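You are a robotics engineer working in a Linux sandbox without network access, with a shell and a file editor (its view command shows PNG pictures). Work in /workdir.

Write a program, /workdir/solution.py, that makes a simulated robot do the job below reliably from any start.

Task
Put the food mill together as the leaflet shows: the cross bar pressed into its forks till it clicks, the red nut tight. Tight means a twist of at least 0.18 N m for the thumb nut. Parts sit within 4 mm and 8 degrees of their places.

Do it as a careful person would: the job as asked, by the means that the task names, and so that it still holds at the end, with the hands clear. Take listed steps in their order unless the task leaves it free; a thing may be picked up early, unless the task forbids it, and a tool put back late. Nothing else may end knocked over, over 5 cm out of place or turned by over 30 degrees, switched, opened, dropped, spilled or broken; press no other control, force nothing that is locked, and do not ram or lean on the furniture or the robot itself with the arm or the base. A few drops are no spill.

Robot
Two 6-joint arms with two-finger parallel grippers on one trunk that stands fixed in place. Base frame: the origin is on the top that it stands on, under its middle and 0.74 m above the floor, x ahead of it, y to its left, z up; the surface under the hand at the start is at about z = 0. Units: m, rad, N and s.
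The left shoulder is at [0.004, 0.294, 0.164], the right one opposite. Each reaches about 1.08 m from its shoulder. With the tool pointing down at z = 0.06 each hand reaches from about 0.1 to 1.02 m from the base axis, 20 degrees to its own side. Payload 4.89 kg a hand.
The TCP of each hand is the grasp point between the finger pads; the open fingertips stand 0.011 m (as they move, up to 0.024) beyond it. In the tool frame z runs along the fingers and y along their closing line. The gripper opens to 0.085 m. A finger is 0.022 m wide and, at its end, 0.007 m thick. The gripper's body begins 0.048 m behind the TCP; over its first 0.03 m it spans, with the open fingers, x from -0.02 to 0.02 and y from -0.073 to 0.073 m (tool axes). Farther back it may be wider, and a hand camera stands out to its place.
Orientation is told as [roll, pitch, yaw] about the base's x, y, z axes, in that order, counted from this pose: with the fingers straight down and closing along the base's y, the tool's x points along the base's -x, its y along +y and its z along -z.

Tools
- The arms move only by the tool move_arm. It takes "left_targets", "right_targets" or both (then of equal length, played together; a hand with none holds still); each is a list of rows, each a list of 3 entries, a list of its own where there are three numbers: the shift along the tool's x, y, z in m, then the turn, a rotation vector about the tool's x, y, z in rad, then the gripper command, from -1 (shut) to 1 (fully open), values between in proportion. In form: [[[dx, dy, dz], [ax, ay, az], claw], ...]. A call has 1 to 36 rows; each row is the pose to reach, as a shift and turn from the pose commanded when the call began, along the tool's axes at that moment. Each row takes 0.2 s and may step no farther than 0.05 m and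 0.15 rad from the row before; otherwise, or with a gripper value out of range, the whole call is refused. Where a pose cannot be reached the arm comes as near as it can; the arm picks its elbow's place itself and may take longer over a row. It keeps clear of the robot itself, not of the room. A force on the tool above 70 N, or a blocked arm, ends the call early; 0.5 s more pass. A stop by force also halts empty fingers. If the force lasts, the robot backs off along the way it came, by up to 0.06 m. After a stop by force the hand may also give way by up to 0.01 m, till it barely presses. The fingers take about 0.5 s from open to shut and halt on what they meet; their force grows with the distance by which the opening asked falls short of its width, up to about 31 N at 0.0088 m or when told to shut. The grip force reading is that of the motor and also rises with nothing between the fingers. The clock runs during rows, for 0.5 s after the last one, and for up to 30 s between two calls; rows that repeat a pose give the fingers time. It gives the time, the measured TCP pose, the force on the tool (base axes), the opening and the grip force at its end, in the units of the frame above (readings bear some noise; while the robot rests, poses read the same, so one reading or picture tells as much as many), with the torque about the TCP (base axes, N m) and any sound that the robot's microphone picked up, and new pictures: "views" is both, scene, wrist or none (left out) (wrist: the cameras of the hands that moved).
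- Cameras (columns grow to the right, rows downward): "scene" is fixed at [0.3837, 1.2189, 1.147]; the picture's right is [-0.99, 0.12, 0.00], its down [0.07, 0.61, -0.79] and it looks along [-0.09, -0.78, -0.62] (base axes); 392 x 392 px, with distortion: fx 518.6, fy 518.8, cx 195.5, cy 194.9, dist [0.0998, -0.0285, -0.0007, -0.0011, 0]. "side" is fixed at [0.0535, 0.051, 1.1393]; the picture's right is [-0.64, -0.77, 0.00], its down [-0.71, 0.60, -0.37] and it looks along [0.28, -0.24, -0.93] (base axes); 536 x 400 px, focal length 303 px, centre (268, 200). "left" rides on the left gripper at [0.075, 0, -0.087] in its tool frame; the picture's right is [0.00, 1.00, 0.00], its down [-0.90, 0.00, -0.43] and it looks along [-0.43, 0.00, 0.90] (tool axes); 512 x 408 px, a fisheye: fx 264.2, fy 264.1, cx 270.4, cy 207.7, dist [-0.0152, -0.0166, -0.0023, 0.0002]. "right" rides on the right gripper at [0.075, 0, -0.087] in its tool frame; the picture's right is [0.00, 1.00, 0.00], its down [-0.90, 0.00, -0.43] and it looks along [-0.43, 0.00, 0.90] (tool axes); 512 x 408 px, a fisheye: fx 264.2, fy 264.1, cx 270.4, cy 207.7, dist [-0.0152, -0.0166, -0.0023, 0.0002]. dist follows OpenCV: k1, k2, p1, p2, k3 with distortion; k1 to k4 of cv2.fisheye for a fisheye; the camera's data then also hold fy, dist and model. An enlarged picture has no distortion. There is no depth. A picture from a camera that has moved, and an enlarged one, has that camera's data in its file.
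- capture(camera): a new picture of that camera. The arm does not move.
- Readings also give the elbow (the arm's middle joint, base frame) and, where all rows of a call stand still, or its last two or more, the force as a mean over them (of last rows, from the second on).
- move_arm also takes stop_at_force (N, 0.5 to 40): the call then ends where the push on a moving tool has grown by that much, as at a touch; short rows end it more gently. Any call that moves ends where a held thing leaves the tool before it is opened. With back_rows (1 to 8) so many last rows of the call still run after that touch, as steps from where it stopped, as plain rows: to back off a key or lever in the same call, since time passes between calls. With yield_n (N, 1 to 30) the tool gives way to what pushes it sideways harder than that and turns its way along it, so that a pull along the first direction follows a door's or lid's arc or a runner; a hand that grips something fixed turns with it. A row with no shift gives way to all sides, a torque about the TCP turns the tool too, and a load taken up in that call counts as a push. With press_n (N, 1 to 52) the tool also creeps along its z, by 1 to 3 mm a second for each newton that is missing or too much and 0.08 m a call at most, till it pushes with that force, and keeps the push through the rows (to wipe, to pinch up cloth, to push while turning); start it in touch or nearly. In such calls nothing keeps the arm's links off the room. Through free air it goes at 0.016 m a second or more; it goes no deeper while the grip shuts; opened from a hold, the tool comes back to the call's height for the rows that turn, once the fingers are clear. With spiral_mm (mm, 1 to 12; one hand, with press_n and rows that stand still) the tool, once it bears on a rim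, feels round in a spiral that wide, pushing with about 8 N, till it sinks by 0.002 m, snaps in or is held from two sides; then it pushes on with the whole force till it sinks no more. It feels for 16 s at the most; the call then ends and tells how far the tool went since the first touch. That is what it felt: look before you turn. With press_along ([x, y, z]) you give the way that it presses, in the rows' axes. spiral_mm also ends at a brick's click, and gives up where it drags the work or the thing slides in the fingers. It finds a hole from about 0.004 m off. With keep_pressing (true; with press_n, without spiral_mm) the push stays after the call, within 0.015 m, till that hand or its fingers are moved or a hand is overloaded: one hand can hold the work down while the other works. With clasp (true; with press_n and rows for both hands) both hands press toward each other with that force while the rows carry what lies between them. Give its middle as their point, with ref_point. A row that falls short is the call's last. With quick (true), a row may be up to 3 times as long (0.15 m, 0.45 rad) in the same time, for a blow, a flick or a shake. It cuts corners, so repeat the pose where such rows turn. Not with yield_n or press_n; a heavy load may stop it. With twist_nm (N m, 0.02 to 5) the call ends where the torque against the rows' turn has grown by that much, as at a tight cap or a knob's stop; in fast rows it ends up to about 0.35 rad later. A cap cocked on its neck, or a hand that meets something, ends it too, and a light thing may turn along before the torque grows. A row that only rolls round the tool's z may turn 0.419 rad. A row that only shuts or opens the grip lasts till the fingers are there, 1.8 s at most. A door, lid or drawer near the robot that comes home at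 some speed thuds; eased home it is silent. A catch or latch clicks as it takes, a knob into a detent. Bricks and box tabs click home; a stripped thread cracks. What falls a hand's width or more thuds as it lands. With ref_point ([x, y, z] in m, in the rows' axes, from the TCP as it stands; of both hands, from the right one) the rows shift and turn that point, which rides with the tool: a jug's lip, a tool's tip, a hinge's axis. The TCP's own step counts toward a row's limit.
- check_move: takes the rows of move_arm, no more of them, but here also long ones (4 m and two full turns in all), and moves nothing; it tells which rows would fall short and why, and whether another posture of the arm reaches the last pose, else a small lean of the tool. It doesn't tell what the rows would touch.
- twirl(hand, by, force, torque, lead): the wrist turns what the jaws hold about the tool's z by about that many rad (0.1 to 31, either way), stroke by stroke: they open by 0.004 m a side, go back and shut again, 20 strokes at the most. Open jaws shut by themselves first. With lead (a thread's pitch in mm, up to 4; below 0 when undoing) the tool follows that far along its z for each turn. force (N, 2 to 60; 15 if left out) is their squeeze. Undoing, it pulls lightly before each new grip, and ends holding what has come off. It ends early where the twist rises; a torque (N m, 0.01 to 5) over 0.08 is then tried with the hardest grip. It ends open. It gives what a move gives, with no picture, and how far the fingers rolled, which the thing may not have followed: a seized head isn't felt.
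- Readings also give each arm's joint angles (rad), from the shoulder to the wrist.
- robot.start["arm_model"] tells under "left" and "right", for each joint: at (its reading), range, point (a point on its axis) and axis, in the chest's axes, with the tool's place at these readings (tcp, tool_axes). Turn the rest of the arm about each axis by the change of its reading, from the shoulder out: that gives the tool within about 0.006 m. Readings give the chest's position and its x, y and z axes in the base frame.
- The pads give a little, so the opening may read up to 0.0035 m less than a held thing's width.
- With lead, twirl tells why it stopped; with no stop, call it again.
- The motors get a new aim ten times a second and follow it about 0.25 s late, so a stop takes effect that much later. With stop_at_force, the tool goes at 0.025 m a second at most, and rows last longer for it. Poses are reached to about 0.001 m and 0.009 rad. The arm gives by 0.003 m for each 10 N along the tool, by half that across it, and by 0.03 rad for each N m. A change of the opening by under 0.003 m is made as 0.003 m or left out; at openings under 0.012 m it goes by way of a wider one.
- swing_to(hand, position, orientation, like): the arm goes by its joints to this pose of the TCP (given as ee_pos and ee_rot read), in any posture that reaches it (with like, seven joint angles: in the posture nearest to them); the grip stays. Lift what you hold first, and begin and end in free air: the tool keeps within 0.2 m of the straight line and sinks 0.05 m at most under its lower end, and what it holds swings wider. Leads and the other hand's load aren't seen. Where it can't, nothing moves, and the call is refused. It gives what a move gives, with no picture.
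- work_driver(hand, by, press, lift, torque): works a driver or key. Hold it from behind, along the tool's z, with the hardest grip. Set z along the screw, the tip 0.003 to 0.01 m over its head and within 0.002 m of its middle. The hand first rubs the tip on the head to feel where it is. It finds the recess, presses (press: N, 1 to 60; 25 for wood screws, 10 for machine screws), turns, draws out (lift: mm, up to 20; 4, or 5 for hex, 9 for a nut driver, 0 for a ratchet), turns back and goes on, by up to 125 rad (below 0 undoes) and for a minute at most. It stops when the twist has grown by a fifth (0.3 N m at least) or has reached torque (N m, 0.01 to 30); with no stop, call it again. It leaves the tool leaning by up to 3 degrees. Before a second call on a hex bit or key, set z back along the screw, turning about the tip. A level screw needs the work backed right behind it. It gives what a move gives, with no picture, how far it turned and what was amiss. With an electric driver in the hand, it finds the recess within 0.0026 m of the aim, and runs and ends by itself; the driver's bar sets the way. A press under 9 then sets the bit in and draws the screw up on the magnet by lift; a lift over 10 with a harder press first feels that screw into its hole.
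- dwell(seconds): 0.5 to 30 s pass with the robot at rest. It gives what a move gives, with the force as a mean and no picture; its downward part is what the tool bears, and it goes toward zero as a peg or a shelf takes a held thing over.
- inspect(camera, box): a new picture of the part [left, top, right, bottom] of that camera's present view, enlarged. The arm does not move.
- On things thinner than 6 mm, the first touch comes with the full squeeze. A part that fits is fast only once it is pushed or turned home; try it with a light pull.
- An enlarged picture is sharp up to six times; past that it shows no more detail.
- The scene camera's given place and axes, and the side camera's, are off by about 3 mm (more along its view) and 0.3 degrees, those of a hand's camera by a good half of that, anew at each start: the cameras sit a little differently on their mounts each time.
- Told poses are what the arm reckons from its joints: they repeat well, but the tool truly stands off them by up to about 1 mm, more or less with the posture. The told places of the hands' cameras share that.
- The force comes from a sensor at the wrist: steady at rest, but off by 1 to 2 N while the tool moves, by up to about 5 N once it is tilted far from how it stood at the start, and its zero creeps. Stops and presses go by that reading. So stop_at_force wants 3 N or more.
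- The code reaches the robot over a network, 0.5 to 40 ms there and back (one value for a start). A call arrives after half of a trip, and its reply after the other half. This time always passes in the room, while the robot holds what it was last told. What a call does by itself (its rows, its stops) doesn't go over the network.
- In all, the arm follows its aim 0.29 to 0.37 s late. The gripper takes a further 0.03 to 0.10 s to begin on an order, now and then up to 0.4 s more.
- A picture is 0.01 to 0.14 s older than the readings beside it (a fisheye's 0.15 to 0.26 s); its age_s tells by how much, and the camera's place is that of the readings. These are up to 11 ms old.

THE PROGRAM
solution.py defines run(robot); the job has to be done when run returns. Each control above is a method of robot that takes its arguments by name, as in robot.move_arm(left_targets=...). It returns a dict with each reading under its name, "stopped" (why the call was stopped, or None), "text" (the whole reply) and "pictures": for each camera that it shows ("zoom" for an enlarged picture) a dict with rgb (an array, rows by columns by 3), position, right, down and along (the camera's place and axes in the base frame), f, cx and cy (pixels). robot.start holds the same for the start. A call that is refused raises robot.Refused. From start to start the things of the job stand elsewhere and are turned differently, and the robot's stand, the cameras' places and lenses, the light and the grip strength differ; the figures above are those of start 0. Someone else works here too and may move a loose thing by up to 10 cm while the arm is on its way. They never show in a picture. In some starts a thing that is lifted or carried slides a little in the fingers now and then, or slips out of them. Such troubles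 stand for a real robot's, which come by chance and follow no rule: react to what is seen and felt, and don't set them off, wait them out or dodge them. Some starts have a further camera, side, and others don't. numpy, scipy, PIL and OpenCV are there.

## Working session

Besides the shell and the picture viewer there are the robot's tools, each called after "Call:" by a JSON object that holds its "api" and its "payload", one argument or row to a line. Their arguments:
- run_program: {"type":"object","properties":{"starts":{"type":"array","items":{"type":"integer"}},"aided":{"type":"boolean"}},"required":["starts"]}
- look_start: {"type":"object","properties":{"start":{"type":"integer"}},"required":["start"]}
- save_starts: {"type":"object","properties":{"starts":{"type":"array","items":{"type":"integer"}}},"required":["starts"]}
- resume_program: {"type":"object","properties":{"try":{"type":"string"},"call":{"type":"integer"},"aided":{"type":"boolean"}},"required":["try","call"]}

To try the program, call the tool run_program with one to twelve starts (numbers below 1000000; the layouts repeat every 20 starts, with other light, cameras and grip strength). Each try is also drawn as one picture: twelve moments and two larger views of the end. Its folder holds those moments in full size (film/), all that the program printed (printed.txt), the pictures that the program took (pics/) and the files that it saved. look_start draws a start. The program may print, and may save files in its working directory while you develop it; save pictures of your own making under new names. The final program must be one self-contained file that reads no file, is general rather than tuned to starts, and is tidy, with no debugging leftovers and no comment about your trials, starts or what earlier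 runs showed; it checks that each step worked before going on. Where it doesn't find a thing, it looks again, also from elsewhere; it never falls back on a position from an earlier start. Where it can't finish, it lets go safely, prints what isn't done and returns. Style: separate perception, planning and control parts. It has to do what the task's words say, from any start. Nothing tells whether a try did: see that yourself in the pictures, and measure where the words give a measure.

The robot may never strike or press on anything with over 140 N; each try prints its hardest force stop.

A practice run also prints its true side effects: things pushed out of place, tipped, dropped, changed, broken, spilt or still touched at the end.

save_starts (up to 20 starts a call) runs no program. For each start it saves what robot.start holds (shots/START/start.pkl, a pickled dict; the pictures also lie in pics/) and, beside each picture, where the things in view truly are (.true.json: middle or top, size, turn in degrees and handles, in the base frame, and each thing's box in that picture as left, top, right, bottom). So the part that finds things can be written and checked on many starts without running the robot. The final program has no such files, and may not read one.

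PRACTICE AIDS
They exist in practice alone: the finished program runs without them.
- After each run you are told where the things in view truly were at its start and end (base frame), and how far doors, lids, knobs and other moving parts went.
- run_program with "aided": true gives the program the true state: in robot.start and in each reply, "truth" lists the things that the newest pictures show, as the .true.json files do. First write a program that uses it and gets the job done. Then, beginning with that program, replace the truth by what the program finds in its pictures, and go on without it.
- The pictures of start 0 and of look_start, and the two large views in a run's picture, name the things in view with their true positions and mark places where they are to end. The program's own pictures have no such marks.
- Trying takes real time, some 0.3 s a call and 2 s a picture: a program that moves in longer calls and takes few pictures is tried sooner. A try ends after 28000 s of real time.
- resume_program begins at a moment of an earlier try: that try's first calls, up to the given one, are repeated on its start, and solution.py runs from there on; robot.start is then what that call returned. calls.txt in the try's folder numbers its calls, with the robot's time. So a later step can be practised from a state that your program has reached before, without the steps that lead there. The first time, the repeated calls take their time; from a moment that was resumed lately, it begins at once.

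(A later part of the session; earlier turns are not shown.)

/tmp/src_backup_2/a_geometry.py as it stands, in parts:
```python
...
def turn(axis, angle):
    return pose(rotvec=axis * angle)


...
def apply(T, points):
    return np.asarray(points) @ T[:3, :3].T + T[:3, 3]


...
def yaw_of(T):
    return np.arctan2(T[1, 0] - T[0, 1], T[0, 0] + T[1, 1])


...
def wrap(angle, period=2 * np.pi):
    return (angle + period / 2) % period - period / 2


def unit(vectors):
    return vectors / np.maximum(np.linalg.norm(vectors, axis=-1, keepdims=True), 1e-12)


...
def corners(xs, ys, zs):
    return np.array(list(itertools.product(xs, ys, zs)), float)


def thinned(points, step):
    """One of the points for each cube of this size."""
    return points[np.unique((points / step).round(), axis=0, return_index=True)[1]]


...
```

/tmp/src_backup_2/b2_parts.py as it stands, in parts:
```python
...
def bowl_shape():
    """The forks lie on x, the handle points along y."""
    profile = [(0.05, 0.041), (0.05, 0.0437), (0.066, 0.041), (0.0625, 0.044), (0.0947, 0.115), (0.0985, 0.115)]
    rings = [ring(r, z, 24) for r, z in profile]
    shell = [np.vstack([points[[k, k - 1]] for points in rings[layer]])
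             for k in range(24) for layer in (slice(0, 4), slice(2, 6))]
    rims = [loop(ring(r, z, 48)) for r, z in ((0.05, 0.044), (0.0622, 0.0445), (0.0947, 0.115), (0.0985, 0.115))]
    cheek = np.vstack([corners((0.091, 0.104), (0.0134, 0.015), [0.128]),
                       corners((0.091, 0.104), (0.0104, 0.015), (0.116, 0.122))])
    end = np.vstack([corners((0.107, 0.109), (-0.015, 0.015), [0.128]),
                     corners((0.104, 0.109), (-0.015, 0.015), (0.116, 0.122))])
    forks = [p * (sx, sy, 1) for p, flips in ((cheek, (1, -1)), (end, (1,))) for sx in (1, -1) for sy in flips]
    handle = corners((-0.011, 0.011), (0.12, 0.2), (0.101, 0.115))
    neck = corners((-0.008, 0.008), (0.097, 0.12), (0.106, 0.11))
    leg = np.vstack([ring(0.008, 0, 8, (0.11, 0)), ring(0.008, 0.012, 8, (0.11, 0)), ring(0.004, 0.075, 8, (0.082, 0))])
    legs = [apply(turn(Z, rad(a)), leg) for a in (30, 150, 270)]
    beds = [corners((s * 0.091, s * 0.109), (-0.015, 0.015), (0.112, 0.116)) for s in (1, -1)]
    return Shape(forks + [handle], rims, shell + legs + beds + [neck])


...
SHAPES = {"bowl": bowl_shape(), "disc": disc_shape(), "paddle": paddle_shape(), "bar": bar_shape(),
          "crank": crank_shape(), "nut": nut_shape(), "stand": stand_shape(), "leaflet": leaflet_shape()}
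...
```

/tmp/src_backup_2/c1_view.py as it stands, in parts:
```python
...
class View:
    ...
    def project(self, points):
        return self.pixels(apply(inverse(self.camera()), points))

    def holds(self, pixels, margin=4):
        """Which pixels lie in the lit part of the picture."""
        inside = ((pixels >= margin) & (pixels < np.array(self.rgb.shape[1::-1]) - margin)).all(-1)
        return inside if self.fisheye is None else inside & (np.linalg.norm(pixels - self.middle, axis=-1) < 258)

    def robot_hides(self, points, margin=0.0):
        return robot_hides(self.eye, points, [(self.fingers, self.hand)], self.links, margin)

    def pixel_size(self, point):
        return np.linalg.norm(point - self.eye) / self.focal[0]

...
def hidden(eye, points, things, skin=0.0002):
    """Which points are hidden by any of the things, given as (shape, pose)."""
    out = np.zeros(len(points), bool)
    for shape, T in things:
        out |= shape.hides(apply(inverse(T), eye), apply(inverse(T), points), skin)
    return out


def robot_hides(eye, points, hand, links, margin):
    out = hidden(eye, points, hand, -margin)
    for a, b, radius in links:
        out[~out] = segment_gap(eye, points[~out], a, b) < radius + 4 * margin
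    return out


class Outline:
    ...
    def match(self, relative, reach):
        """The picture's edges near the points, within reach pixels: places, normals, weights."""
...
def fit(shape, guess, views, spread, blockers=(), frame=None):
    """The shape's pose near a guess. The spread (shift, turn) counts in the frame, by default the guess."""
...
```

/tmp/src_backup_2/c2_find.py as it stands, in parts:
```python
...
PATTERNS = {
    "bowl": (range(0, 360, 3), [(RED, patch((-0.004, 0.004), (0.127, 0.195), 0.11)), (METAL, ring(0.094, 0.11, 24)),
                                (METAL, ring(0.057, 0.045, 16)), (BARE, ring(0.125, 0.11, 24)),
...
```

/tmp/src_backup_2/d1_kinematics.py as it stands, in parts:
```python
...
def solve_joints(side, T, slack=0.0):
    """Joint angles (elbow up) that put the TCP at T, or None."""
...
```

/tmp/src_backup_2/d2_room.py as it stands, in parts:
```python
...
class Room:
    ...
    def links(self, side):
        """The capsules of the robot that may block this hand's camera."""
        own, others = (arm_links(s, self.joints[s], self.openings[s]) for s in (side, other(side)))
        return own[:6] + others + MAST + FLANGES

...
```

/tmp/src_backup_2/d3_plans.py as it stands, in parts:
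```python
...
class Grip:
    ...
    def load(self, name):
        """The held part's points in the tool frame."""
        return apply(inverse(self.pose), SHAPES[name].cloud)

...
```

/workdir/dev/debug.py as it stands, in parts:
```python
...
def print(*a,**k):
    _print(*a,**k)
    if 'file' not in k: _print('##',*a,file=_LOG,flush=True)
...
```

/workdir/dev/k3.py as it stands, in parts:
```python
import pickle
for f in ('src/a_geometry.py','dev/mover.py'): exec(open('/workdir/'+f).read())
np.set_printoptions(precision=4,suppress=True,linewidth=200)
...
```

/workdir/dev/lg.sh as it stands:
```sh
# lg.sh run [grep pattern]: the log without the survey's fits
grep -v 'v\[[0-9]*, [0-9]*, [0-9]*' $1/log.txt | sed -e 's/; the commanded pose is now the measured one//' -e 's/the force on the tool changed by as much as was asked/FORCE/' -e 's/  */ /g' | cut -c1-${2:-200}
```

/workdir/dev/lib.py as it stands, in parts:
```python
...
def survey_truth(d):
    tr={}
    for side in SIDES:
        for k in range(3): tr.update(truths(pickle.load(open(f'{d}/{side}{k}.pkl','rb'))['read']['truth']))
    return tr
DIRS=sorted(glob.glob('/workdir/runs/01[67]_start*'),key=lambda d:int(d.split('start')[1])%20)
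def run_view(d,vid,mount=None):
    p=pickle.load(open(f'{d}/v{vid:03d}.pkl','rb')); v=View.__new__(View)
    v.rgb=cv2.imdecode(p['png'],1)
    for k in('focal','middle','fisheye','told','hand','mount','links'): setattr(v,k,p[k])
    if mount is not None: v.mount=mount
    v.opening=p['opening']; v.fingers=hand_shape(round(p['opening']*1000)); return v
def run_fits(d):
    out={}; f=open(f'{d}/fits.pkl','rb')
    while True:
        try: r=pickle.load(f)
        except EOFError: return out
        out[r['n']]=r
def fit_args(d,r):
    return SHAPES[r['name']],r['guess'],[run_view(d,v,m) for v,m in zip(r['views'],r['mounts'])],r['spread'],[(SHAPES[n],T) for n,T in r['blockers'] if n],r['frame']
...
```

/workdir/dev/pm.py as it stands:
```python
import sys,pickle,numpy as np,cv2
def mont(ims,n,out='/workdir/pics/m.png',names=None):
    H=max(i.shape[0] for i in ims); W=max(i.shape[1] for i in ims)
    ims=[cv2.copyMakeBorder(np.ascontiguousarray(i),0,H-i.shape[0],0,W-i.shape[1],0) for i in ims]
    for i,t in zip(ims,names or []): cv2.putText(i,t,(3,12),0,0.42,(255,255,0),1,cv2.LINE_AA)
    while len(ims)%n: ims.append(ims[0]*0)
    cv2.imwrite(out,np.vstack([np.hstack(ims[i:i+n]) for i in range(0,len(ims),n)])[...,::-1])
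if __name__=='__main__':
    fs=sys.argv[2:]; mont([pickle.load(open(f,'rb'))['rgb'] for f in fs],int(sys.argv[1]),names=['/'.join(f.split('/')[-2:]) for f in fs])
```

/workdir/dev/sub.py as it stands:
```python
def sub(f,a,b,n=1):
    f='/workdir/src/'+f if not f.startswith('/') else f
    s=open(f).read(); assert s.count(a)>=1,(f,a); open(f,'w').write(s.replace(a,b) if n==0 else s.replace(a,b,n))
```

View /workdir/pics/m.png

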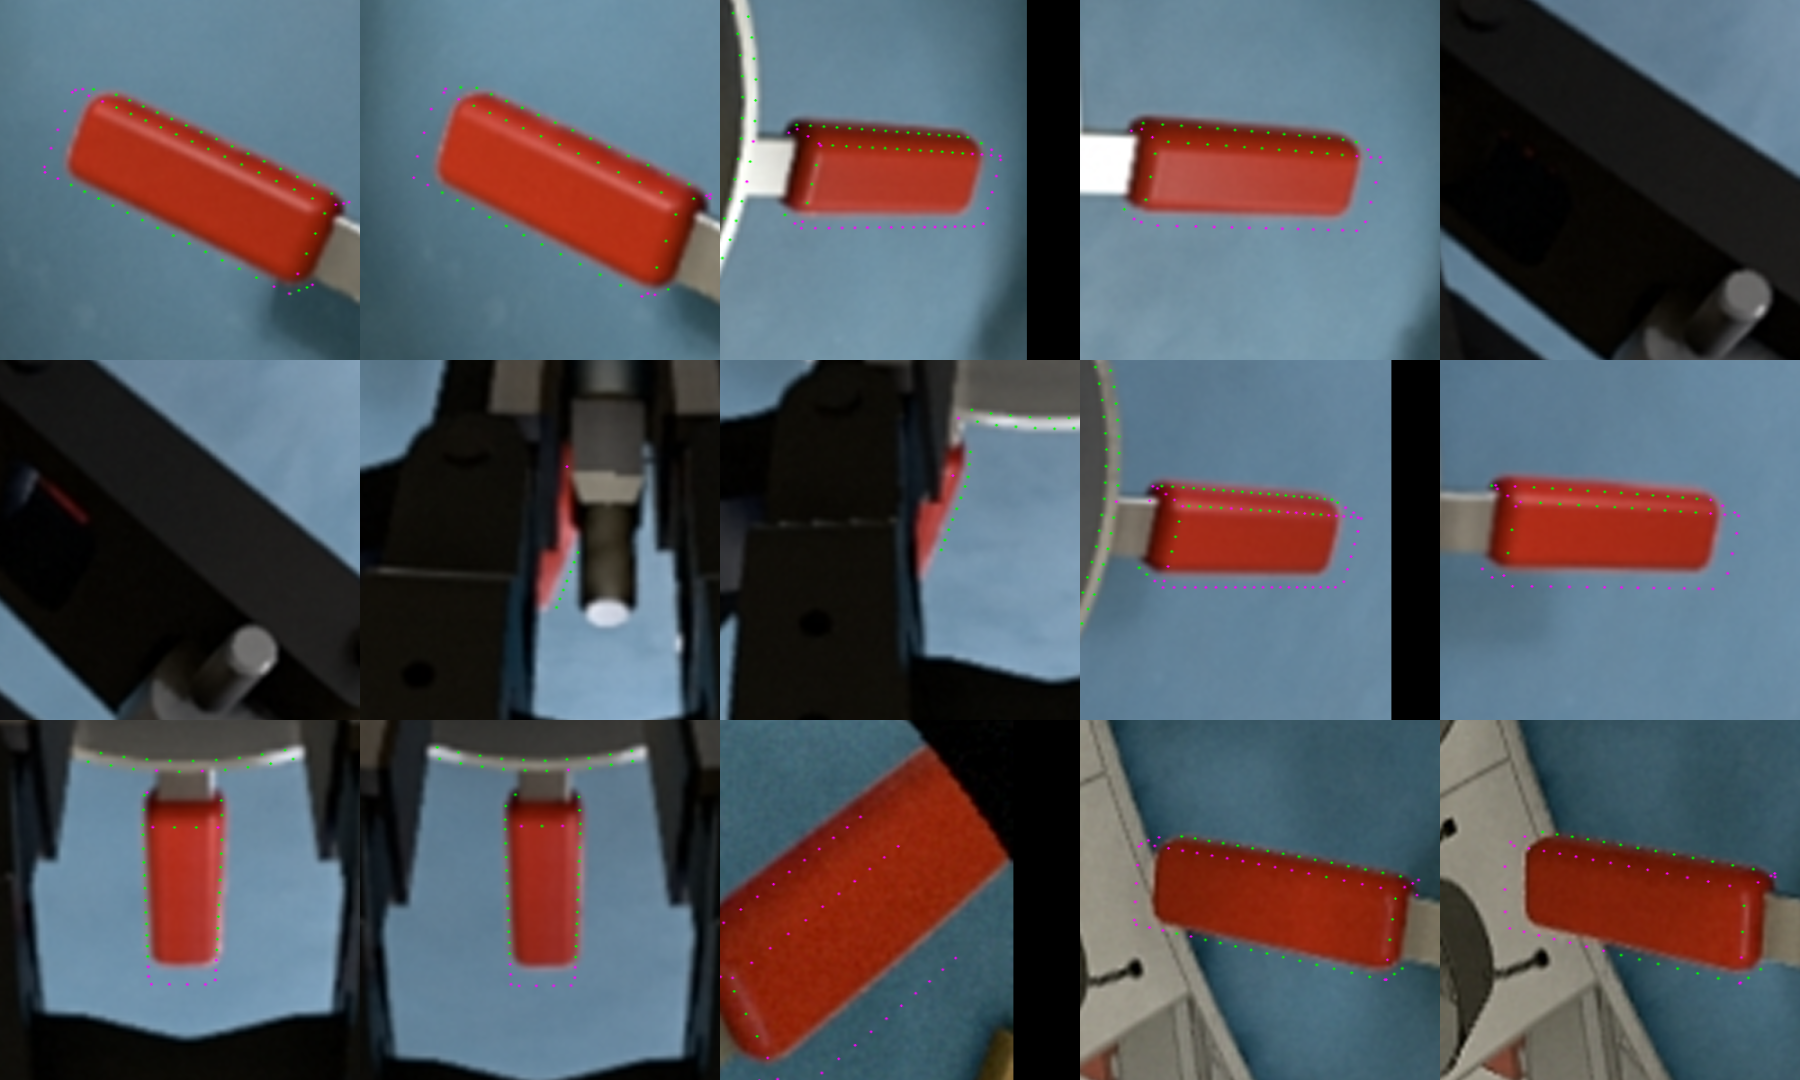

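```bash
cd /workdir; export OMP_NUM_THREADS=1; cat > dev/t19.py <<'E'
exec(open('/workdir/dev/lib.py').read())
from scipy.optimize import least_squares
data=[]
for j,d in enumerate(sorted(glob.glob('runs/029_*')+glob.glob('runs/030_*'))):
    for r in run_fits(d).values():
        if r['name']=='bowl' and r['support']>0.7 and len(r['views'])==1:
            s,g,vs,sp,bl,fr=fit_args(d,r); v=vs[0]; T=r['pose']
            P=apply(T,corners((-0.014,0.014),np.linspace(0.115,0.2,8),(0.1,0.116)))
            px=v.project(P)
            if not v.holds(px,8).all() or v.robot_hides(P,0.002).any() or hidden(v.eye,P,[b for b in bl if b[0] is not SHAPES['disc']],-0.002).any(): continue
            k=4; x0,y0=(px.min(0)-6).astype(int).clip(0); x1,y1=(px.max(0)+6).astype(int)
            im=cv2.resize(v.rgb[y0:y1,x0:x1].astype(np.float32),None,fx=k,fy=k,interpolation=cv2.INTER_CUBIC)
            m=((im[...,0]-im[...,1])/(im.sum(2)+20)>0.14).astype(np.uint8)
            cs=cv2.findContours(m,cv2.RETR_EXTERNAL,cv2.CHAIN_APPROX_NONE)[0]
            if not cs: continue
            c=max(cs,key=cv2.contourArea)[:,0]; c=(c+0.5)/k-0.5+(x0,y0)
            data.append((v,T,c[::len(c)//40][:40]))
            if r['n']>100 and False: break
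print(len(data))
def handle(p):
    w,y0,y1,z0,z1,r=p/1000
    ball=unit(corners((-1,0,1),(-1,0,1),(-1,0,1))); ball=ball[np.linalg.norm(ball,axis=1)>0.5]
    return (corners((-w+r,w-r),(y0+r,y1-r),(z0+r,z1-r))[:,None]+r*ball).reshape(-1,3)
def res1(H,v,T,c,yaw):
    px=v.project(apply(T@turn(Z,yaw),H)); hull=ConvexHull(px).equations
    return (c@hull[:,:2].T+hull[:,2]).max(1)*v.pixel_size(apply(T,(0,0.16,0.11)))*1e3
p=np.array([11,120,195,101,115,3.]); data=data[::2]; yaws=np.zeros(len(data))
for it in range(4):
    H=handle(p)
    yaws=np.array([least_squares(lambda y:res1(H,*D,y[0]),[0.],loss='soft_l1',f_scale=0.5,x_scale=0.01).x[0] for D in data])
    yaws-=0
    f=least_squares(lambda p:np.concatenate([res1(handle(p),*D,y) for D,y in zip(data,yaws)]),p,loss='soft_l1',f_scale=0.5,diff_step=1e-3); p=f.x
    print(p,np.median(np.abs(f.fun)),np.degrees(yaws.std()))
E
python dev/t19.py
```

```text
75
[ 11.1309 119.828  193.6733 101.5437 114.2562   3.2423] 0.289778835568417 0.5164816465854497
[ 11.1439 119.9401 193.8736 101.3729 114.0181   3.2191] 0.28227594297116343 0.5035882441294618
[ 11.1636 120.028  194.0739 101.1991 113.8161   3.2401] 0.27817280040400805 0.4913478991834027
[ 11.1777 120.1217 194.2594 101.047  113.6097   3.2295] 0.271520836335216 0.48061198521531084
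```

```bash
cd /workdir; export OMP_NUM_THREADS=1; python - <<'E'
exec(open('/workdir/dev/sub.py').read())
sub('a_geometry.py','''def thinned(points, step):''','''def rounded(points, radius):
    """The points blown up to balls."""
    return (points[:, None] + radius * unit(corners(*[(-1, 0, 1)] * 3))).reshape(-1, 3)


def thinned(points, step):''')
sub('b2_parts.py','handle = corners((-0.011, 0.011), (0.12, 0.2), (0.101, 0.115))','handle = rounded(corners((-0.008, 0.008), (0.123, 0.191), (0.1045, 0.111)), 0.0031)')
sub('c2_find.py','(0.127, 0.195), 0.11)','(0.127, 0.19), 0.11)')
E
cat > dev/t18.py <<'E'
# bowl fits, done anew, against the truth of the layout
exec(open('/workdir/dev/lib.py').read())
TR={int(d.split('start')[1])%20:survey_truth(d) for d in DIRS}
for d in sys.argv[1:]:
    tr=TR[int(d.split('start')[1])%20]['bowl']; out=[]
    for r in run_fits(d).values():
        if r['name']=='bowl' and r['support']>0.55 and len(r['views'])==1:
            f=fit(*fit_args(d,r))
            out.append('%.1f'%np.degrees(wrap(yaw_of(f.pose)-yaw_of(tr)))+('*' if any(n=='bar' and T[2,3]>0.15 for n,T in r['blockers']) else ''))
            if len(out)>9: break
    print(d[-7:],' '.join(out),flush=True)
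E
python dev/t18.py runs/029_* runs/030_start6[0-4] & python dev/t18.py runs/030_start6[5-9] runs/030_start7*; wait
```

```text
start65 -0.4 1.2 -0.8 -1.1 -1.1* -0.7 -0.3 -0.2 -0.7 -1.1
start67 -0.2 -0.4 -0.8 -0.7 -1.1* -0.6 -0.3 -0.3 -0.0 -0.0
start66 0.2 0.2 -0.1 -0.2 1.3* 1.1 0.3 0.3 0.6 0.9
start75 -0.2 -0.6 -0.4 -0.6 -1.3* -1.0 -0.4 -0.4 -0.5 -0.2
start68 -0.2 -0.0 -0.4 -0.3 -1.1* -2.7 -2.1 -2.1 -2.2 -2.3
start60 -0.4 -0.4 -0.2 -0.6 -0.4* -0.7 -0.5 -0.5 -0.3 -0.0
start69 -0.5 -0.4 -0.4 -0.6 0.3* 0.1 -0.2 -0.2 0.2 0.1
start61 -0.4 -0.2 -0.6 -0.6 0.7* 0.7 -0.1 -0.1 -0.0 0.5
start70 -0.1 -0.1 -0.5 -0.7 0.6* 0.5 -0.1 -0.1 -0.4 -0.7
start62 0.3 0.2 0.4 0.3 -0.5* -0.2 0.2 0.3 0.2 0.3
start71 0.3 0.3 0.4 0.7 -0.7* -0.5 0.5 0.5 0.4 0.1
start63 -0.2 -0.2 0.5 0.9 -0.4* -0.9* -0.7 -0.1 -0.0 -0.1
start72 0.3 0.5 0.2 0.5 -0.0* 1.9 2.2 2.1 2.3 1.9
start64 0.6 0.7 -0.1 0.0 -0.1* -0.0 0.4 0.3 0.6 0.6
```

```bash
cd /workdir; export OMP_NUM_THREADS=1; python - <<'E'
s=open('dev/t19.py').read()
s=s.replace("data.append((v,T,c[::len(c)//40][:40]))","data.append((v,T,c[::len(c)//40][:40],j,r['n']))")
s=s.replace("for r in run_fits(d).values():\n","last=[r['n'] for r in run_fits(d).values() if r['name']=='bowl' and any(n=='bar' and T[2,3]>0.15 for n,T in r['blockers'])][0]\n    for r in run_fits(d).values():\n        if r['n']>last: break\n")
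s=s[:s.index("p=np.array([11,120")]+'''
runs=sorted({D[3] for D in data}); base={j:yaw_of([D for D in data if D[3]==j][0][1]) for j in runs}
def res(x):
    H=handle(x[:6]); return np.concatenate([res1(H,v,T,c,wrap(base[j]-yaw_of(T))+x[6+runs.index(j)]/100) for v,T,c,j,n in data])
f=least_squares(res,np.r_[11,120,195,101,115,3.,np.zeros(len(runs))+0.01],loss='soft_l1',f_scale=0.5,diff_step=1e-3)
print(f.x,np.median(np.abs(f.fun)))
'''
open('dev/t19.py','w').write(s)
E
python dev/t19.py
```

```text
18
[ 11.2885 121.7105 196.8998  98.2458 110.7581   2.9281  -0.0169  -0.1871   0.1407   0.3083  -0.1708  -0.7109   0.7297   1.5063   0.1294   0.1145  -0.4061  -0.6494   1.9739] 0.2359385926636392
```

```bash
cd /workdir; export OMP_NUM_THREADS=1; python -c "
import json,glob
print([t for t in json.load(open(sorted(glob.glob('shots/0/pics/*scene*.true.json'))[0])) if 'bowl' in str(t)][:1])" 2>&1 | cut -c1-600
cat > dev/t19.py <<'E'
exec(open('/workdir/dev/lib.py').read())
from scipy.optimize import least_squares
data=[]
def add(v,T,bl,j):
    P=apply(T,corners((-0.014,0.014),np.linspace(0.115,0.2,8),(0.097,0.116)))
    px=v.project(P)
    if not v.holds(px,6).all() or v.robot_hides(P,0.001).any() or hidden(v.eye,P,bl,-0.002).any(): return
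    k=4; x0,y0=(px.min(0)-6).astype(int).clip(0); x1,y1=(px.max(0)+6).astype(int)
    im=cv2.resize(v.rgb[y0:y1,x0:x1].astype(np.float32),None,fx=k,fy=k,interpolation=cv2.INTER_CUBIC)
    m=((im[...,0]-im[...,1])/(im.sum(2)+20)>0.14).astype(np.uint8)
    cs=cv2.findContours(m,cv2.RETR_EXTERNAL,cv2.CHAIN_APPROX_NONE)[0]
    if not cs: return
    c=max(cs,key=cv2.contourArea)[:,0]; c=(c+0.5)/k-0.5+(x0,y0)
    data.append((v,T,c[::len(c)//30][:30],j))
for j,d in enumerate(sorted(glob.glob('runs/029_*')+glob.glob('runs/030_*'))):
    F=run_fits(d); st=pickle.load(open(d+'/state1.pkl','rb')); T0=st['things']['bowl']
    first=min(min(r['views']) for r in F.values() if len(r['views'])<3)
    n0=len(next(iter(F.values()))['views'])
    for k in range(n0,first):
        v=run_view(d,k); side='left' if solve_joints('left',v.hand) is not None and np.allclose(v.links[0][0][1],0.42) else 'right'
        v.mount=st['mounts'][side]; f=fit(SHAPES['bowl'],T0,[v],(0.001,0.001,0.0002,0.001,0.001,0.003)); add(v,f.pose,[],j)
    last=[r['n'] for r in F.values() if r['name']=='bowl' and any(n=='bar' and T[2,3]>0.15 for n,T in r['blockers'])][0]
    for r in F.values():
        if r['n']<=last and r['name']=='bowl' and r['support']>0.7 and len(r['views'])==1:
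            s,g,vs,sp,bl,fr=fit_args(d,r); add(vs[0],r['pose'],bl,j)
print(len(data))
def handle(p):
    w,y0,y1,z0,z1,r=p/1000
    return rounded(corners((-w+r,w-r),(y0+r,y1-r),(z0+r,z1-r)),r)
def res1(H,v,T,c,yaw):
    px=v.project(apply(T@turn(Z,yaw),H)); hull=ConvexHull(px).equations
    return (c@hull[:,:2].T+hull[:,2]).max(1)*v.pixel_size(apply(T,(0,0.16,0.11)))*1e3
runs=sorted({D[3] for D in data}); base={j:yaw_of([D for D in data if D[3]==j][0][1]) for j in runs}
def res(x):
    H=handle(x[:6]); return np.concatenate([res1(H,v,T,c,wrap(base[j]-yaw_of(T))+x[6+runs.index(j)]/100) for v,T,c,j in data])
f=least_squares(res,np.r_[11,120,195,101,115,3.,np.zeros(len(runs))+0.01],loss='soft_l1',f_scale=0.5,diff_step=1e-3)
print(f.x,np.median(np.abs(f.fun)))
E
python dev/t19.py
```

```text
[]
62
[ 11.5741 122.8688 199.9221  95.7572 107.6329   3.375    0.1458   0.2853   0.5544   0.0977   0.1261   0.1952   0.0539  -0.161    0.3802   0.3269   0.1724  -0.177    0.3464   0.525 ] 0.31693537675402395
```

```bash
cd /workdir; export OMP_NUM_THREADS=1; python - <<'E'
s=open('dev/t19.py').read()
s=s.replace("    w,y0,y1,z0,z1,r=p/1000\n    return rounded(corners((-w+r,w-r),(y0+r,y1-r),(z0+r,z1-r)),r)","    w,y0,y1,z0,z1,r,s=p/1000\n    P=corners((-w+r,w-r),(y0+r,y1-r),(z0+r,z1-r)); P[:,2]+=s*(P[:,1]>0.16)\n    return rounded(P,r)")
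s=s.replace("x[:6]","x[:7]").replace("x[6+runs","x[7+runs").replace("101,115,3.,","101,115,3.,0.1,")
open('dev/t19b.py','w').write(s)
exec(open('/workdir/dev/sub.py').read())
sub('b2_parts.py','rounded(corners((-0.008, 0.008), (0.123, 0.191), (0.1045, 0.111)), 0.0031)','rounded(corners((-0.008, 0.008), (0.126, 0.1965), (0.099, 0.1045)), 0.0033)')
E
python dev/t19b.py & python dev/t18.py runs/029_* runs/030_*; wait; grep -h -i -m2 "bowl" -r shots/0/pics/*scene*.true.json | cut -c1-700; python -c "
import json,glob
print(json.load(open(glob.glob('shots/0/pics/*scene*.true.json')[0])))" | cut -c1-1500
```

```text
start67 -0.2 -0.4 -0.2 -0.3 -0.2* -0.3 -0.3 -0.3 -0.1 -0.0
start75 -0.5 -0.5 -0.4 -0.4 -0.5* -0.4 -0.4 -0.4 -0.4 -0.4
start60 -0.4 -0.4 -0.4 -0.3 -0.3* -0.4 -0.5 -0.4 -0.6 -0.5
start61 -0.4 -0.2 -0.5 -0.4 -0.1* -0.1 -0.1 -0.1 -0.4 -0.4
start62 0.3 0.2 0.4 0.3 0.4* 0.1 0.1 0.1 -0.1 0.3
start63 -0.2 -0.2 -0.0 -0.0 -0.3* -0.1* -0.1 -0.1 -0.0 -0.2
start64 0.6 0.7 0.2 0.3 0.6* 0.7 0.4 0.4 0.5 0.6
start65 -0.3 -0.1 -0.2 -0.2 -0.2* -0.2 -0.2 -0.2 -0.4 -0.4
62
[ 11.5932 122.8    200.3376  95.5848 107.9763   3.6547  -0.6006   0.0659   0.0822   0.5814  -0.0333   0.1081   0.015   -0.0553  -0.0324   0.1816   0.1133   0.175   -0.0816   0.1388   0.4643] 0.30510007503248
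start66 0.3 0.3 0.2 0.2 0.4* 0.4 0.3 0.3 0.3 0.3
start68 -0.2 -0.0 -0.4 -0.3 -0.2* -2.0 -2.1 -2.1 -2.2 -2.1
start69 -0.5 -0.4 -0.5 -0.5 -0.3* -0.1 -0.2 -0.1 -0.0 -0.0
start70 -0.1 -0.1 -0.1 -0.1 -0.1* -0.2 -0.1 -0.1 -0.1 -0.1
start71 0.3 0.3 0.4 0.5 0.5* 0.5 0.5 0.6 0.6 0.6
start72 0.4 0.5 0.3 0.5 0.7* 2.5 2.2 2.1 2.3 1.9
{"time_s": 0.0, "things": [{"name": "food mill bowl", "centre": [0.364, -0.022, 0.064], "size": [0.218, 0.312, 0.128], "yaw": -3.0, "tilt": 0, "foot_top_z": [0.0, 0.128], "box": [120, 183, 190, 250]}, {"name": "sieve disc", "centre": [0.112, -0.265, 0.014], "size": [0.122, 0.122, 0.027], "yaw": -116.0, "tilt": 0, "foot_top_z": [0.0, 0.027], "box": [205, 176, 239, 197]}, {"name": "paddle", "centre": [0.359, -0.376, 0.056], "size": [0.112, 0.11, 0.112], "yaw": 4.0, "tilt": 0, "foot_top_z": [0.0, 0.112], "box": [137, 155, 167, 180]}, {"name": "mill crank", "centre": [0.349, 0.205, 0.02], "size": [0.024, 0.092, 0.04], "yaw": -127.0, "tilt": 0, "foot_top_z": [0.0, 0.04], "box": [152, 275, 182, 29
{'time_s': 0.0, 'things': [{'name': 'food mill bowl', 'centre': [0.364, -0.022, 0.064], 'size': [0.218, 0.312, 0.128], 'yaw': -3.0, 'tilt': 0, 'foot_top_z': [0.0, 0.128], 'box': [120, 183, 190, 250]}, {'name': 'sieve disc', 'centre': [0.112, -0.265, 0.014], 'size': [0.122, 0.122, 0.027], 'yaw': -116.0, 'tilt': 0, 'foot_top_z': [0.0, 0.027], 'box': [205, 176, 239, 197]}, {'name': 'paddle', 'centre': [0.359, -0.376, 0.056], 'size': [0.112, 0.11, 0.112], 'yaw': 4.0, 'tilt': 0, 'foot_top_z': [0.0, 0.112], 'box': [137, 155, 167, 180]}, {'name': 'mill crank', 'centre': [0.349, 0.205, 0.02], 'size': [0.024, 0.092, 0.04], 'yaw': -127.0, 'tilt': 0, 'foot_top_z': [0.0, 0.04], 'box': [152, 275, 182, 299]}, {'name': 'cross bar', 'centre': [0.172, 0.007, 0.005], 'size': [0.207,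 0.02, 0.01], 'yaw': 89.0, 'tilt': 0, 'foot_top_z': [0.0, 0.01], 'box': [210, 216, 224, 262]}, {'name': 'thumb nut', 'centre': [0.172, -0.458, 0.008], 'size': [0.027, 0.027, 0.016], 'yaw': -19.0, 'tilt': 0, 'foot_top_z': [0.0, 0.016]}, {'name': 'leaflet', 'centre': [0.628, -0.069, 0.133], 'size': [0.42, 0.193, 0.265], 'yaw': -100.0, 'tilt': 0, 'foot_top_z': [0.0, 0.265], 'box': [18, 145, 116, 285]}]}
```

```bash
cd /workdir; export OMP_NUM_THREADS=1; python - <<'E'
exec(open('/workdir/dev/sub.py').read())
sub('b2_parts.py','(0.097, 0.12), (0.106, 0.11))','(0.09, 0.123), (0.1, 0.104))')
E
sh dev/lg.sh runs/030_start68 190 | sed -n '/mount bar/,/Done: click/p' | tail -36; for d in runs/029_* runs/030_*; do echo $d $(sh dev/lg.sh $d 300 | sed -n '/mount bar/,/Done: click/p' | grep -e "stop_at_force': 4" -e spiral | sed -e 's/.*p=/p=/' -e 's/open.*//' | tr '\n' ';'); done
```

```text
c96 t231 move l n13 p=[370.1 32.3 205.6] F=[ 0.4 -1.1 -0.4] open=19.8 
 fit92 bar v[33, 34] sup 0.86 p=[370.4 32.4 179.4] r=[-0.2 0.8 15.8] | d p=[ 0.5 -0.1 -0.1] r=[ 0. -0.7 -0.1]
 fit93 bar v[33, 34] sup 0.86 p=[370.6 32.5 179.7] r=[-0.3 0.6 15.8] | d p=[ 0.7 -0.1 -0.5] r=[-0.1 -0.5 -0.1]
 fit94 bowl v[33] sup 0.81 p=[382.2 -6.9 2. ] r=[-0.1 0. 15.4] | d p=[ 0.9 -0.2 0. ] r=[-0. 0. -0.3]
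 fit95 paddle v[33, 35] sup 0.78 p=[382.2 -7.3 47.3] r=[ 0.5 0.2 -148.7] | d p=[0.5 0. 0.2] r=[0.5 0.3 0.6]
c100 t234 move l n4 p=[380.8 -7.7 190.3] F=[ 0.4 0.7 -1.2] open=19.8 
c101 t239 move l n26 {'stop_at_force': 4} p=[382. -6.9 148.1] F=[ 0.8 -0.3 -1.1] open=19.8 stopped in row 25 (left hand): FORCE; the commanded pose now lies on the row's line, as far along a
c102 t257 move l n12 {'press_n': 8, 'spiral_mm': 3} p=[380. -4.9 144.7] F=[-0.6 4.7 6.9] open=20.5 the left tool went since the first touch: [-0.002, 0.002, -0.0005]
c103 t259 move l n3 p=[380. -4.9 144.8] F=[ 0.4 -0.1 -1. ] open=34.6 
c104 t260 move l n5 p=[378.8 -5.6 221.2] F=[ 0.5 -0.4 -0.6] open=34.6 
> sits bar left
 fit96 bowl v[36] sup 0.83 p=[380.2 -5.2 1.9] r=[-0.2 -0. 13.6] | d p=[-1.5 2.2 -0.1] r=[-0. -0. -1.7]
 fit97 bar v[36, 37] sup 0.88 p=[380.5 -5.2 118.2] r=[-0. 0.1 13.7] | d p=[-1.2 2. 0.2] r=[-0. 0.1 -1.7]
 fit98 bar v[36, 37] sup 0.87 p=[380.8 -5.2 119.2] r=[ 0. 0.2 13.6] | d p=[-0.9 2. 1.2] r=[ 0. 0.2 -1.7]
## Done: fit the bar.
> click_bar
c107 t263 move l n3 p=[378.7 -5.6 221.1] F=[ 0.5 -0.9 -0.3] open=30.4 
c108 t268 move l n22 p=[379.6 -5.6 216.6] F=[ 0.6 -0.3 -0.2] open=30.4 
c109 t274 move l n22 p=[380.1 -5. 212. ] F=[ 0.6 -0.4 -0.1] open=30.4 
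c110 t275 move l n6 p=[381.1 -5.4 212.1] F=[ 0.3 0.1 -0.2] open=30.4 
> sits bar left
 fit99 bowl v[38] sup 0.80 p=[380.5 -5.4 1.9] r=[-0.1 0. 13.9] | d p=[ 0.3 -0.3 0.1] r=[0. 0. 0.2]
 fit100 bar v[38, 39] sup 0.95 p=[380.7 -4.6 118.4] r=[ 0.6 0.3 13.7] | d p=[0.1 1. 0.1] r=[ 0.6 0.1 -0.2]
 fit101 bar v[38, 39] sup 0.94 p=[380.7 -4.7 118.8] r=[ 0.6 0.3 13.7] | d p=[0. 0.8 0.5] r=[ 0.7 0.1 -0.2]
c113 t278 move l n4 p=[380.5 -5.5 175.7] F=[ 0.9 0.4 -0.5] open=30.4 
c114 t281 move l n9 {'stop_at_force': 5} p=[380.4 -4.4 151. ] F=[0.4 0.1 1.3] open=30.4 stopped in row 8 (left hand): FORCE; the commanded pose now lies on the row's line, as far along as th
c115 t284 move l n12 {'press_n': 20} p=[380.7 -4.9 150.8] F=[-3.3 1.9 20. ] open=28.2 
c116 t287 move l n12 {'press_n': 35} p=[380.4 -4.4 149.7] F=[-7.5 3.4 36.2] open=28.2 heard: snap
c117 t290 move l n12 {'press_n': 50} p=[380.8 -4.4 149.5] F=[-9.6 5.3 50. ] open=28.8 
c118 t291 move l n5 p=[380.8 -4. 203.5] F=[ 0.3 0.1 -0.3] open=30.4 stopped in row 3 (left hand): the held thing left the tool
c119 t293 move l n4 p=[380.6 -3.6 229.3] F=[ 0.8 0.2 -0.9] open=30.4 
> sits bar left
 fit102 bowl v[40] sup 0.81 p=[380.8 -5.5 1.9] r=[-0.1 0. 13.8] | d p=[ 0.2 -0.2 -0.1] r=[ 0. 0. -0.]
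 fit103 bar v[40, 41] sup 0.87 p=[380.5 -5.1 118.2] r=[ 0.4 0.2 13.8] | d p=[-0.5 -0.3 -0.1] r=[-0.1 -0.1 0.2]
 fit104 bar v[40, 41] sup 0.89 p=[380.4 -4.8 117.7] r=[ 0.5 0.2 13.8] | d p=[-0.5 -0. -0.7] r=[-0. -0.1 0.2]
## Done: click the bar home.
runs/029_start67 p=[206.2 128.3 144.1] F=[0.1 0.5 1. ] ;
runs/029_start75 p=[ 340.9 -161.7 144.3] F=[0.5 0.8 0.8] ;
runs/030_start60 p=[396.9 -69.3 153.7] F=[2.3 1.3 1.2] ;p=[397.5 -68.3 146.9] F=[1.5 0.8 2.9] ;
runs/030_start61 p=[399.8 115.6 144.2] F=[0.1 0. 2.4] ;
runs/030_start62 p=[ 258.3 -131.9 155. ] F=[ 0.2 0.1 -0.2] ;p=[ 249.5 -131.1 147.5] F=[ 2. -8.5 11.4] ;
runs/030_start63 p=[ 530.7 -351.9 25.5] F=[ 0. -0.1 1.8] ;p=[326.8 42.5 144.7] F=[ 0.2 -0.7 0.2] ;p=[266.8 53.6 194.5] F=[ 0.8 -0.8 -1.2] ;p=[562.5 349.7 26.6] F=[-0.4 -0.7 0.5] ;p=[327.7 40.7 151.2] F=[0.2 0.6 0.5] ;p=[327.1 41. 144.1] F=[-0.2 -0.2 1.8] ;
runs/030_start64 p=[417.1 -2.7 147.1] F=[ 1. -0.6 -0.3] ;
runs/030_start65 p=[ 534.3 -380.6 27.8] F=[2.2 1.2 0.9] ;p=[332.5 99.4 144.9] F=[ 0.5 0.1 -0.6] ;
runs/030_start66 p=[331.1 120. 145. ] F=[ 0.4 0.4 -0.6] ;
runs/030_start68 p=[382. -6.9 148.1] F=[ 0.8 -0.3 -1.1] ;p=[380. -4.9 144.7] F=[-0.6 4.7 6.9] ;
runs/030_start69 p=[ 429.7 -197.8 150. ] F=[ 0. 0.4 -0.4] ;p=[ 429.3 -198.3 144.1] F=[-0.7 -0.5 0.6] ;
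runs/030_start70 p=[432.7 -51.7 144.9] F=[0.4 0.2 0.3] ;
runs/030_start71 p=[442.5 112.9 147.8] F=[-0.6 -0.6 1.1] ;
runs/030_start72 p=[416.9 223.7 151.6] F=[-0.4 -0.3 -0.4] ;p=[413.1 220.4 144.5] F=[-0.5 -1.9 7.2] ;
```

```bash
cd /workdir; for d in runs/02[2-9]_* runs/030_*; do [ -f $d/log.txt ] || continue; python - $d <<'E'
import sys,re
L=[l.rstrip() for l in open(sys.argv[1]+'/log.txt')]
name=None;calls=[]
for i,l in enumerate(L):
    if l.startswith('> grasp'): name=l.split()[2]; calls=[]
    if re.match(r'c\d+ ',l):
        calls.append(l)
        if 'left the tool' in l and 'open=0.' in l:
            f=lambda s:re.sub(r'\s+',' ',re.sub(r'F=\[.*?\]','',s))[:95]
            print(sys.argv[1][5:],name,'|',f(calls[-3]),'|',f(calls[-2]),'|',f(l))
E
done
```

```text
022_start1 None | c112 t234 move r n8 {'stop_at_force': 5} p=[201.1 233.7 26.5] open=34.5 right joints allow a tu | c113 t235 move r n3 p=[201.1 233.6 26.6] open=20.0 right joints allow a turn about the tool's z | c114 t236 move r n3 p=[201.1 233.3 51.6] open=0.0 right joints allow a turn about the tool's z 
023_start44 None | c47 t126 move r n3 p=[ 468.7 -351.7 31.1] open=10.0 | c48 t128 move r n3 p=[ 468.8 -351.9 56.4] open=10.0 | c49 t130 move r n19 p=[ 503.1 -194.7 171.3] open=0.0 heard: thud | stopped in row 9 (right hand
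023_start44 None | c162 t374 move r n3 p=[260.1 158.5 27.5] open=22.1 | c163 t375 move r n3 p=[260. 158.2 52. ] open=22.1 | c164 t377 move r n16 p=[291.9 138.4 190. ] open=0.0 stopped in row 6 (right hand): the held thi
024_start45 None | c116 t274 move r n3 p=[ 499.9 -450.4 26.5] open=20.1 | c117 t276 move r n3 p=[ 500.1 -450.3 51.4] open=20.1 | c118 t278 move r n22 p=[ 535.8 -342.2 164.1] open=0.0 stopped in row 8 (right hand): the held t
024_start45 None | c147 t350 move r n3 p=[ 536.3 -383.9 25.7] open=20.1 | c148 t352 move r n3 p=[ 536.4 -383.7 50.6] open=20.1 | c149 t355 move r n22 p=[ 542.8 -303.9 136.5] open=0.0 stopped in row 11 (right hand): the held 
024_start52 None | c87 t196 move r n3 p=[184.2 149.5 27.9] open=20.0 | c88 t197 move r n3 p=[183.9 149.6 52.2] open=20.0 | c89 t200 move r n18 p=[282.6 168.1 210.5] open=0.0 heard: thud | stopped in row 9 (right hand):
024_start53 None | c79 t188 move r n3 p=[ 495.7 -388.9 79.1] open=12.5 | c80 t189 move r n3 p=[ 495.8 -388.9 103.5] open=12.5 | c81 t191 move r n14 p=[ 488. -281.5 168.6] open=0.0 stopped in row 5 (right hand): the held thi
024_start56 None | c113 t253 move r n3 p=[ 500.1 -500.1 26.8] open=20.0 | c114 t254 move r n3 p=[ 500. -500.2 51.8] open=20.0 | c115 t257 move r n16 p=[ 475.3 -301.7 157.5] open=0.0 heard: thud | stopped in row 9 (right han
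024_start57 None | c113 t248 move r n27 {'stop_at_force': 4} p=[ 432.9 -184.2 147.5] open=20.0 stopped in row 26 ( | c114 t265 move r n12 {'press_n': 8, 'spiral_mm': 3} p=[ 429.1 -187.2 146.8] open=20.0 the right | c115 t266 move r n4 p=[ 429.5 -185.4 187.8] open=0.0 stopped in row 4 (right hand): the held th
030_start61 disc | c46 t128 move l n8 {'stop_at_force': 5} p=[ 258.1 -100.8 30.7] open=24.3 | c47 t130 move l n3 p=[ 258.1 -100.8 30.8] open=10.1 | c48 t131 move l n3 p=[ 258.1 -100.8 55.8] open=0.0 stopped in row 3 (left hand): the held thing
030_start61 disc | c74 t192 move l n3 p=[ 257.7 -100. 30.4] open=10.1 | c75 t193 move l n3 p=[257.5 -99.6 55.2] open=10.1 | c76 t195 move l n15 p=[309.8 -64.1 186. ] open=0.0 stopped in row 6 (left hand): the held thing
030_start61 crank | c192 t426 move l n3 p=[403.9 386. 29.8] open=22.0 | c193 t427 move l n3 p=[403.5 386.1 54.9] open=22.0 | c194 t430 move l n22 p=[491.8 445.9 126.3] open=0.0 stopped in row 7 (left hand): the held thin
030_start63 bar | c90 t206 move l n9 {'stop_at_force': 5} p=[428.7 313.3 28.3] open=33.6 | c91 t207 move l n3 p=[428.5 313.8 28.3] open=20.1 | c92 t208 move l n3 p=[429.1 313.9 53.3] open=0.0 stopped in row 3 (left hand): the held thing l
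030_start63 bar | c120 t277 move r n3 p=[429.6 314.1 28.5] open=20.1 | c121 t278 move r n3 p=[429.5 314.4 53. ] open=20.1 | c122 t281 move r n19 p=[438. 284.9 197.5] open=0.0 heard: thud | stopped in row 6 (right hand):
030_start63 bar | c151 t355 move r n3 p=[442.2 306.6 26.1] open=20.1 | c152 t356 move r n3 p=[442. 306.1 50.6] open=20.1 | c153 t359 move r n19 p=[397.6 260.3 202.6] open=0.0 stopped in row 9 (right hand): the held thi
030_start70 paddle | c77 t208 move r n3 p=[ 402. -481.1 79.8] open=12.5 | c78 t209 move r n3 p=[ 402.1 -481.3 103.9] open=12.5 | c79 t211 move r n21 p=[ 463.5 -403.1 148.2] open=0.0 stopped in row 6 (right hand): the held th
```

```bash
cd /workdir; export OMP_NUM_THREADS=1; grep -h "twir" runs/030_start6[0-4]/log.txt | cut -c1-330 | head -20; cat dev/h1.py dev/k3.py | head -80
```

```text
c191 t459 twir r n0 {'by': 20, 'lead': 1.0, 'torque': 0.27} p=[361.5 -65.9 175.6] F=[0.2 0.2 1. ] open=40.7 fingers rolled: 18.5 | strokes: 7
c192 t521 twir r n0 {'by': 20, 'lead': 1.0, 'torque': 0.27} p=[361.9 -65.5 172.3] F=[ 0.6 -0.1  0.9] open=40.5 fingers rolled: 15.708 | strokes: 6
c193 t569 twir r n0 {'by': 20, 'lead': 1.0, 'torque': 0.27} p=[362.  -65.4 170.3] F=[1.  0.3 1.1] open=39.6 fingers rolled: 8.5 | strokes: 5 | stopped: the twist at the wrist rose to the torque asked for
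c266 t641 twir r n0 {'by': 20, 'lead': 1.0, 'torque': 0.27} p=[400.5 116.7 175.7] F=[0.5 0.7 0.7] open=40.9 fingers rolled: 18.326 | strokes: 7
c267 t703 twir r n0 {'by': 20, 'lead': 1.0, 'torque': 0.27} p=[400.5 115.7 172.7] F=[0.  0.  0.3] open=40.5 fingers rolled: 15.708 | strokes: 6
c268 t761 twir r n0 {'by': 20, 'lead': 1.0, 'torque': 0.27} p=[399.1 116.1 170.4] F=[0.6 0.3 1. ] open=39.5 fingers rolled: 8.465 | strokes: 6 | stopped: the twist at the wrist rose to the torque asked for
c218 t550 twir r n0 {'by': 20, 'lead': 1.0, 'torque': 0.27} p=[ 251.5 -135.6  177.7] F=[ 0.3 -0.6  0.9] open=40.3 fingers rolled: 18.326 | strokes: 7
c219 t620 twir r n0 {'by': 20, 'lead': 1.0, 'torque': 0.27} p=[ 250.6 -136.7  173.7] F=[0.  0.1 0.8] open=40.1 fingers rolled: 18.85 | strokes: 7
c220 t675 twir r n0 {'by': 20, 'lead': 1.0, 'torque': 0.27} p=[ 253.1 -135.4  172.2] F=[-0.2 -0.6  1. ] open=39.6 fingers rolled: 5.009 | strokes: 6 | stopped: the twist at the wrist rose to the torque asked for
c494 t1108 twir l n0 {'by': 20, 'lead': 1.0, 'torque': 0.27} p=[326.7  41.9 174.4] F=[ 0.7 -0.1 -0.1] open=40.8 fingers rolled: 17.977 | strokes: 7
c495 t1171 twir l n0 {'by': 20, 'lead': 1.0, 'torque': 0.27} p=[327.3  41.5 172.7] F=[ 0.3 -0.5  0.4] open=40.8 fingers rolled: 15.708 | strokes: 6
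c496 t1228 twir l n0 {'by': 20, 'lead': 1.0, 'torque': 0.27} p=[328.2  41.4 171.7] F=[-0.2 -0.8 -0.4] open=40.5 fingers rolled: 6.65 | strokes: 6 | stopped: the twist at the wrist rose to the torque asked for
c184 t438 twir l n0 {'by': 20, 'lead': 1.0, 'torque': 0.27} p=[416.5  -1.4 178.1] F=[-0.3  0.2  0.2] open=40.7 fingers rolled: 18.326 | strokes: 7
c185 t499 twir l n0 {'by': 20, 'lead': 1.0, 'torque': 0.27} p=[416.3  -1.5 175. ] F=[-0.3  0.4  0.5] open=40.5 fingers rolled: 15.708 | strokes: 6
c186 t558 twir l n0 {'by': 20, 'lead': 1.0, 'torque': 0.27} p=[418.5  -0.4 173.7] F=[-0.1  0.2  0.5] open=40.0 fingers rolled: 8.587 | strokes: 6 | stopped: the twist at the wrist rose to the torque asked for
import sys; sys.path.insert(0,'/workdir/dev')
from base import project; from pm import mont
for f in ('src/a_geometry.py','src/d1_kinematics.py','dev/mover.py'): exec(open('/workdir/'+f).read())
ims=[]
for k in range(6):
    p=pickle.load(open(f'/workdir/runs/019_start4/hand{k}.pkl','rb')); T=tool([0.3,0.22,0.24],rad([0,90,0,90,90,-90][k]))
    ax=X if k in(0,2) else Y; s=0.0004
    u,v=np.meshgrid(np.arange(-0.12,0.12,s),np.arange(-0.22,0.04,s)); P=apply(T,u[...,None]*ax+v[...,None]*Z).reshape(-1,3)
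    uv=project(p,P).reshape(u.shape+(2,)).astype(np.float32); im=cv2.remap(p['rgb'],uv[...,0],uv[...,1],cv2.INTER_CUBIC); im=(255*(im/255.)**0.6).astype(np.uint8)
    for a in np.arange(-0.12,0.12,0.02): cv2.line(im,(round((a+0.12)/s),0),(round((a+0.12)/s),999),(0,200,255) if abs(a)>1e-6 else (255,0,0),1)
    for a in np.arange(-0.22,0.04,0.02): cv2.line(im,(0,round((a+0.22)/s)),(999,round((a+0.22)/s)),(0,200,255) if abs(a)>1e-6 else (255,0,0),1)
    ims.append(im)
mont(ims,3)
import pickle
for f in ('src/a_geometry.py','dev/mover.py'): exec(open('/workdir/'+f).read())
np.set_printoptions(precision=4,suppress=True,linewidth=200)
for side in SIDES:
    A=[]
    for s in range(20):
        d=pickle.load(open(f'/workdir/shots/{s}/start.pkl','rb')); e=d[side+'_ee_rot']; T=tool(d[side+'_ee_pos'],e[2],e[1],e[0]); p=d['pictures'][side]
        C=pose(p['position']); C[:3,:3]=np.c_[p['right'],p['down'],p['along']]; M=inverse(T)@C; A.append(np.r_[M[:3,3],M[:3,2],M[:3,0]])
    print(side,np.mean(A,0),np.std(A,0),p['position'].tolist(),p['along'].tolist())
```

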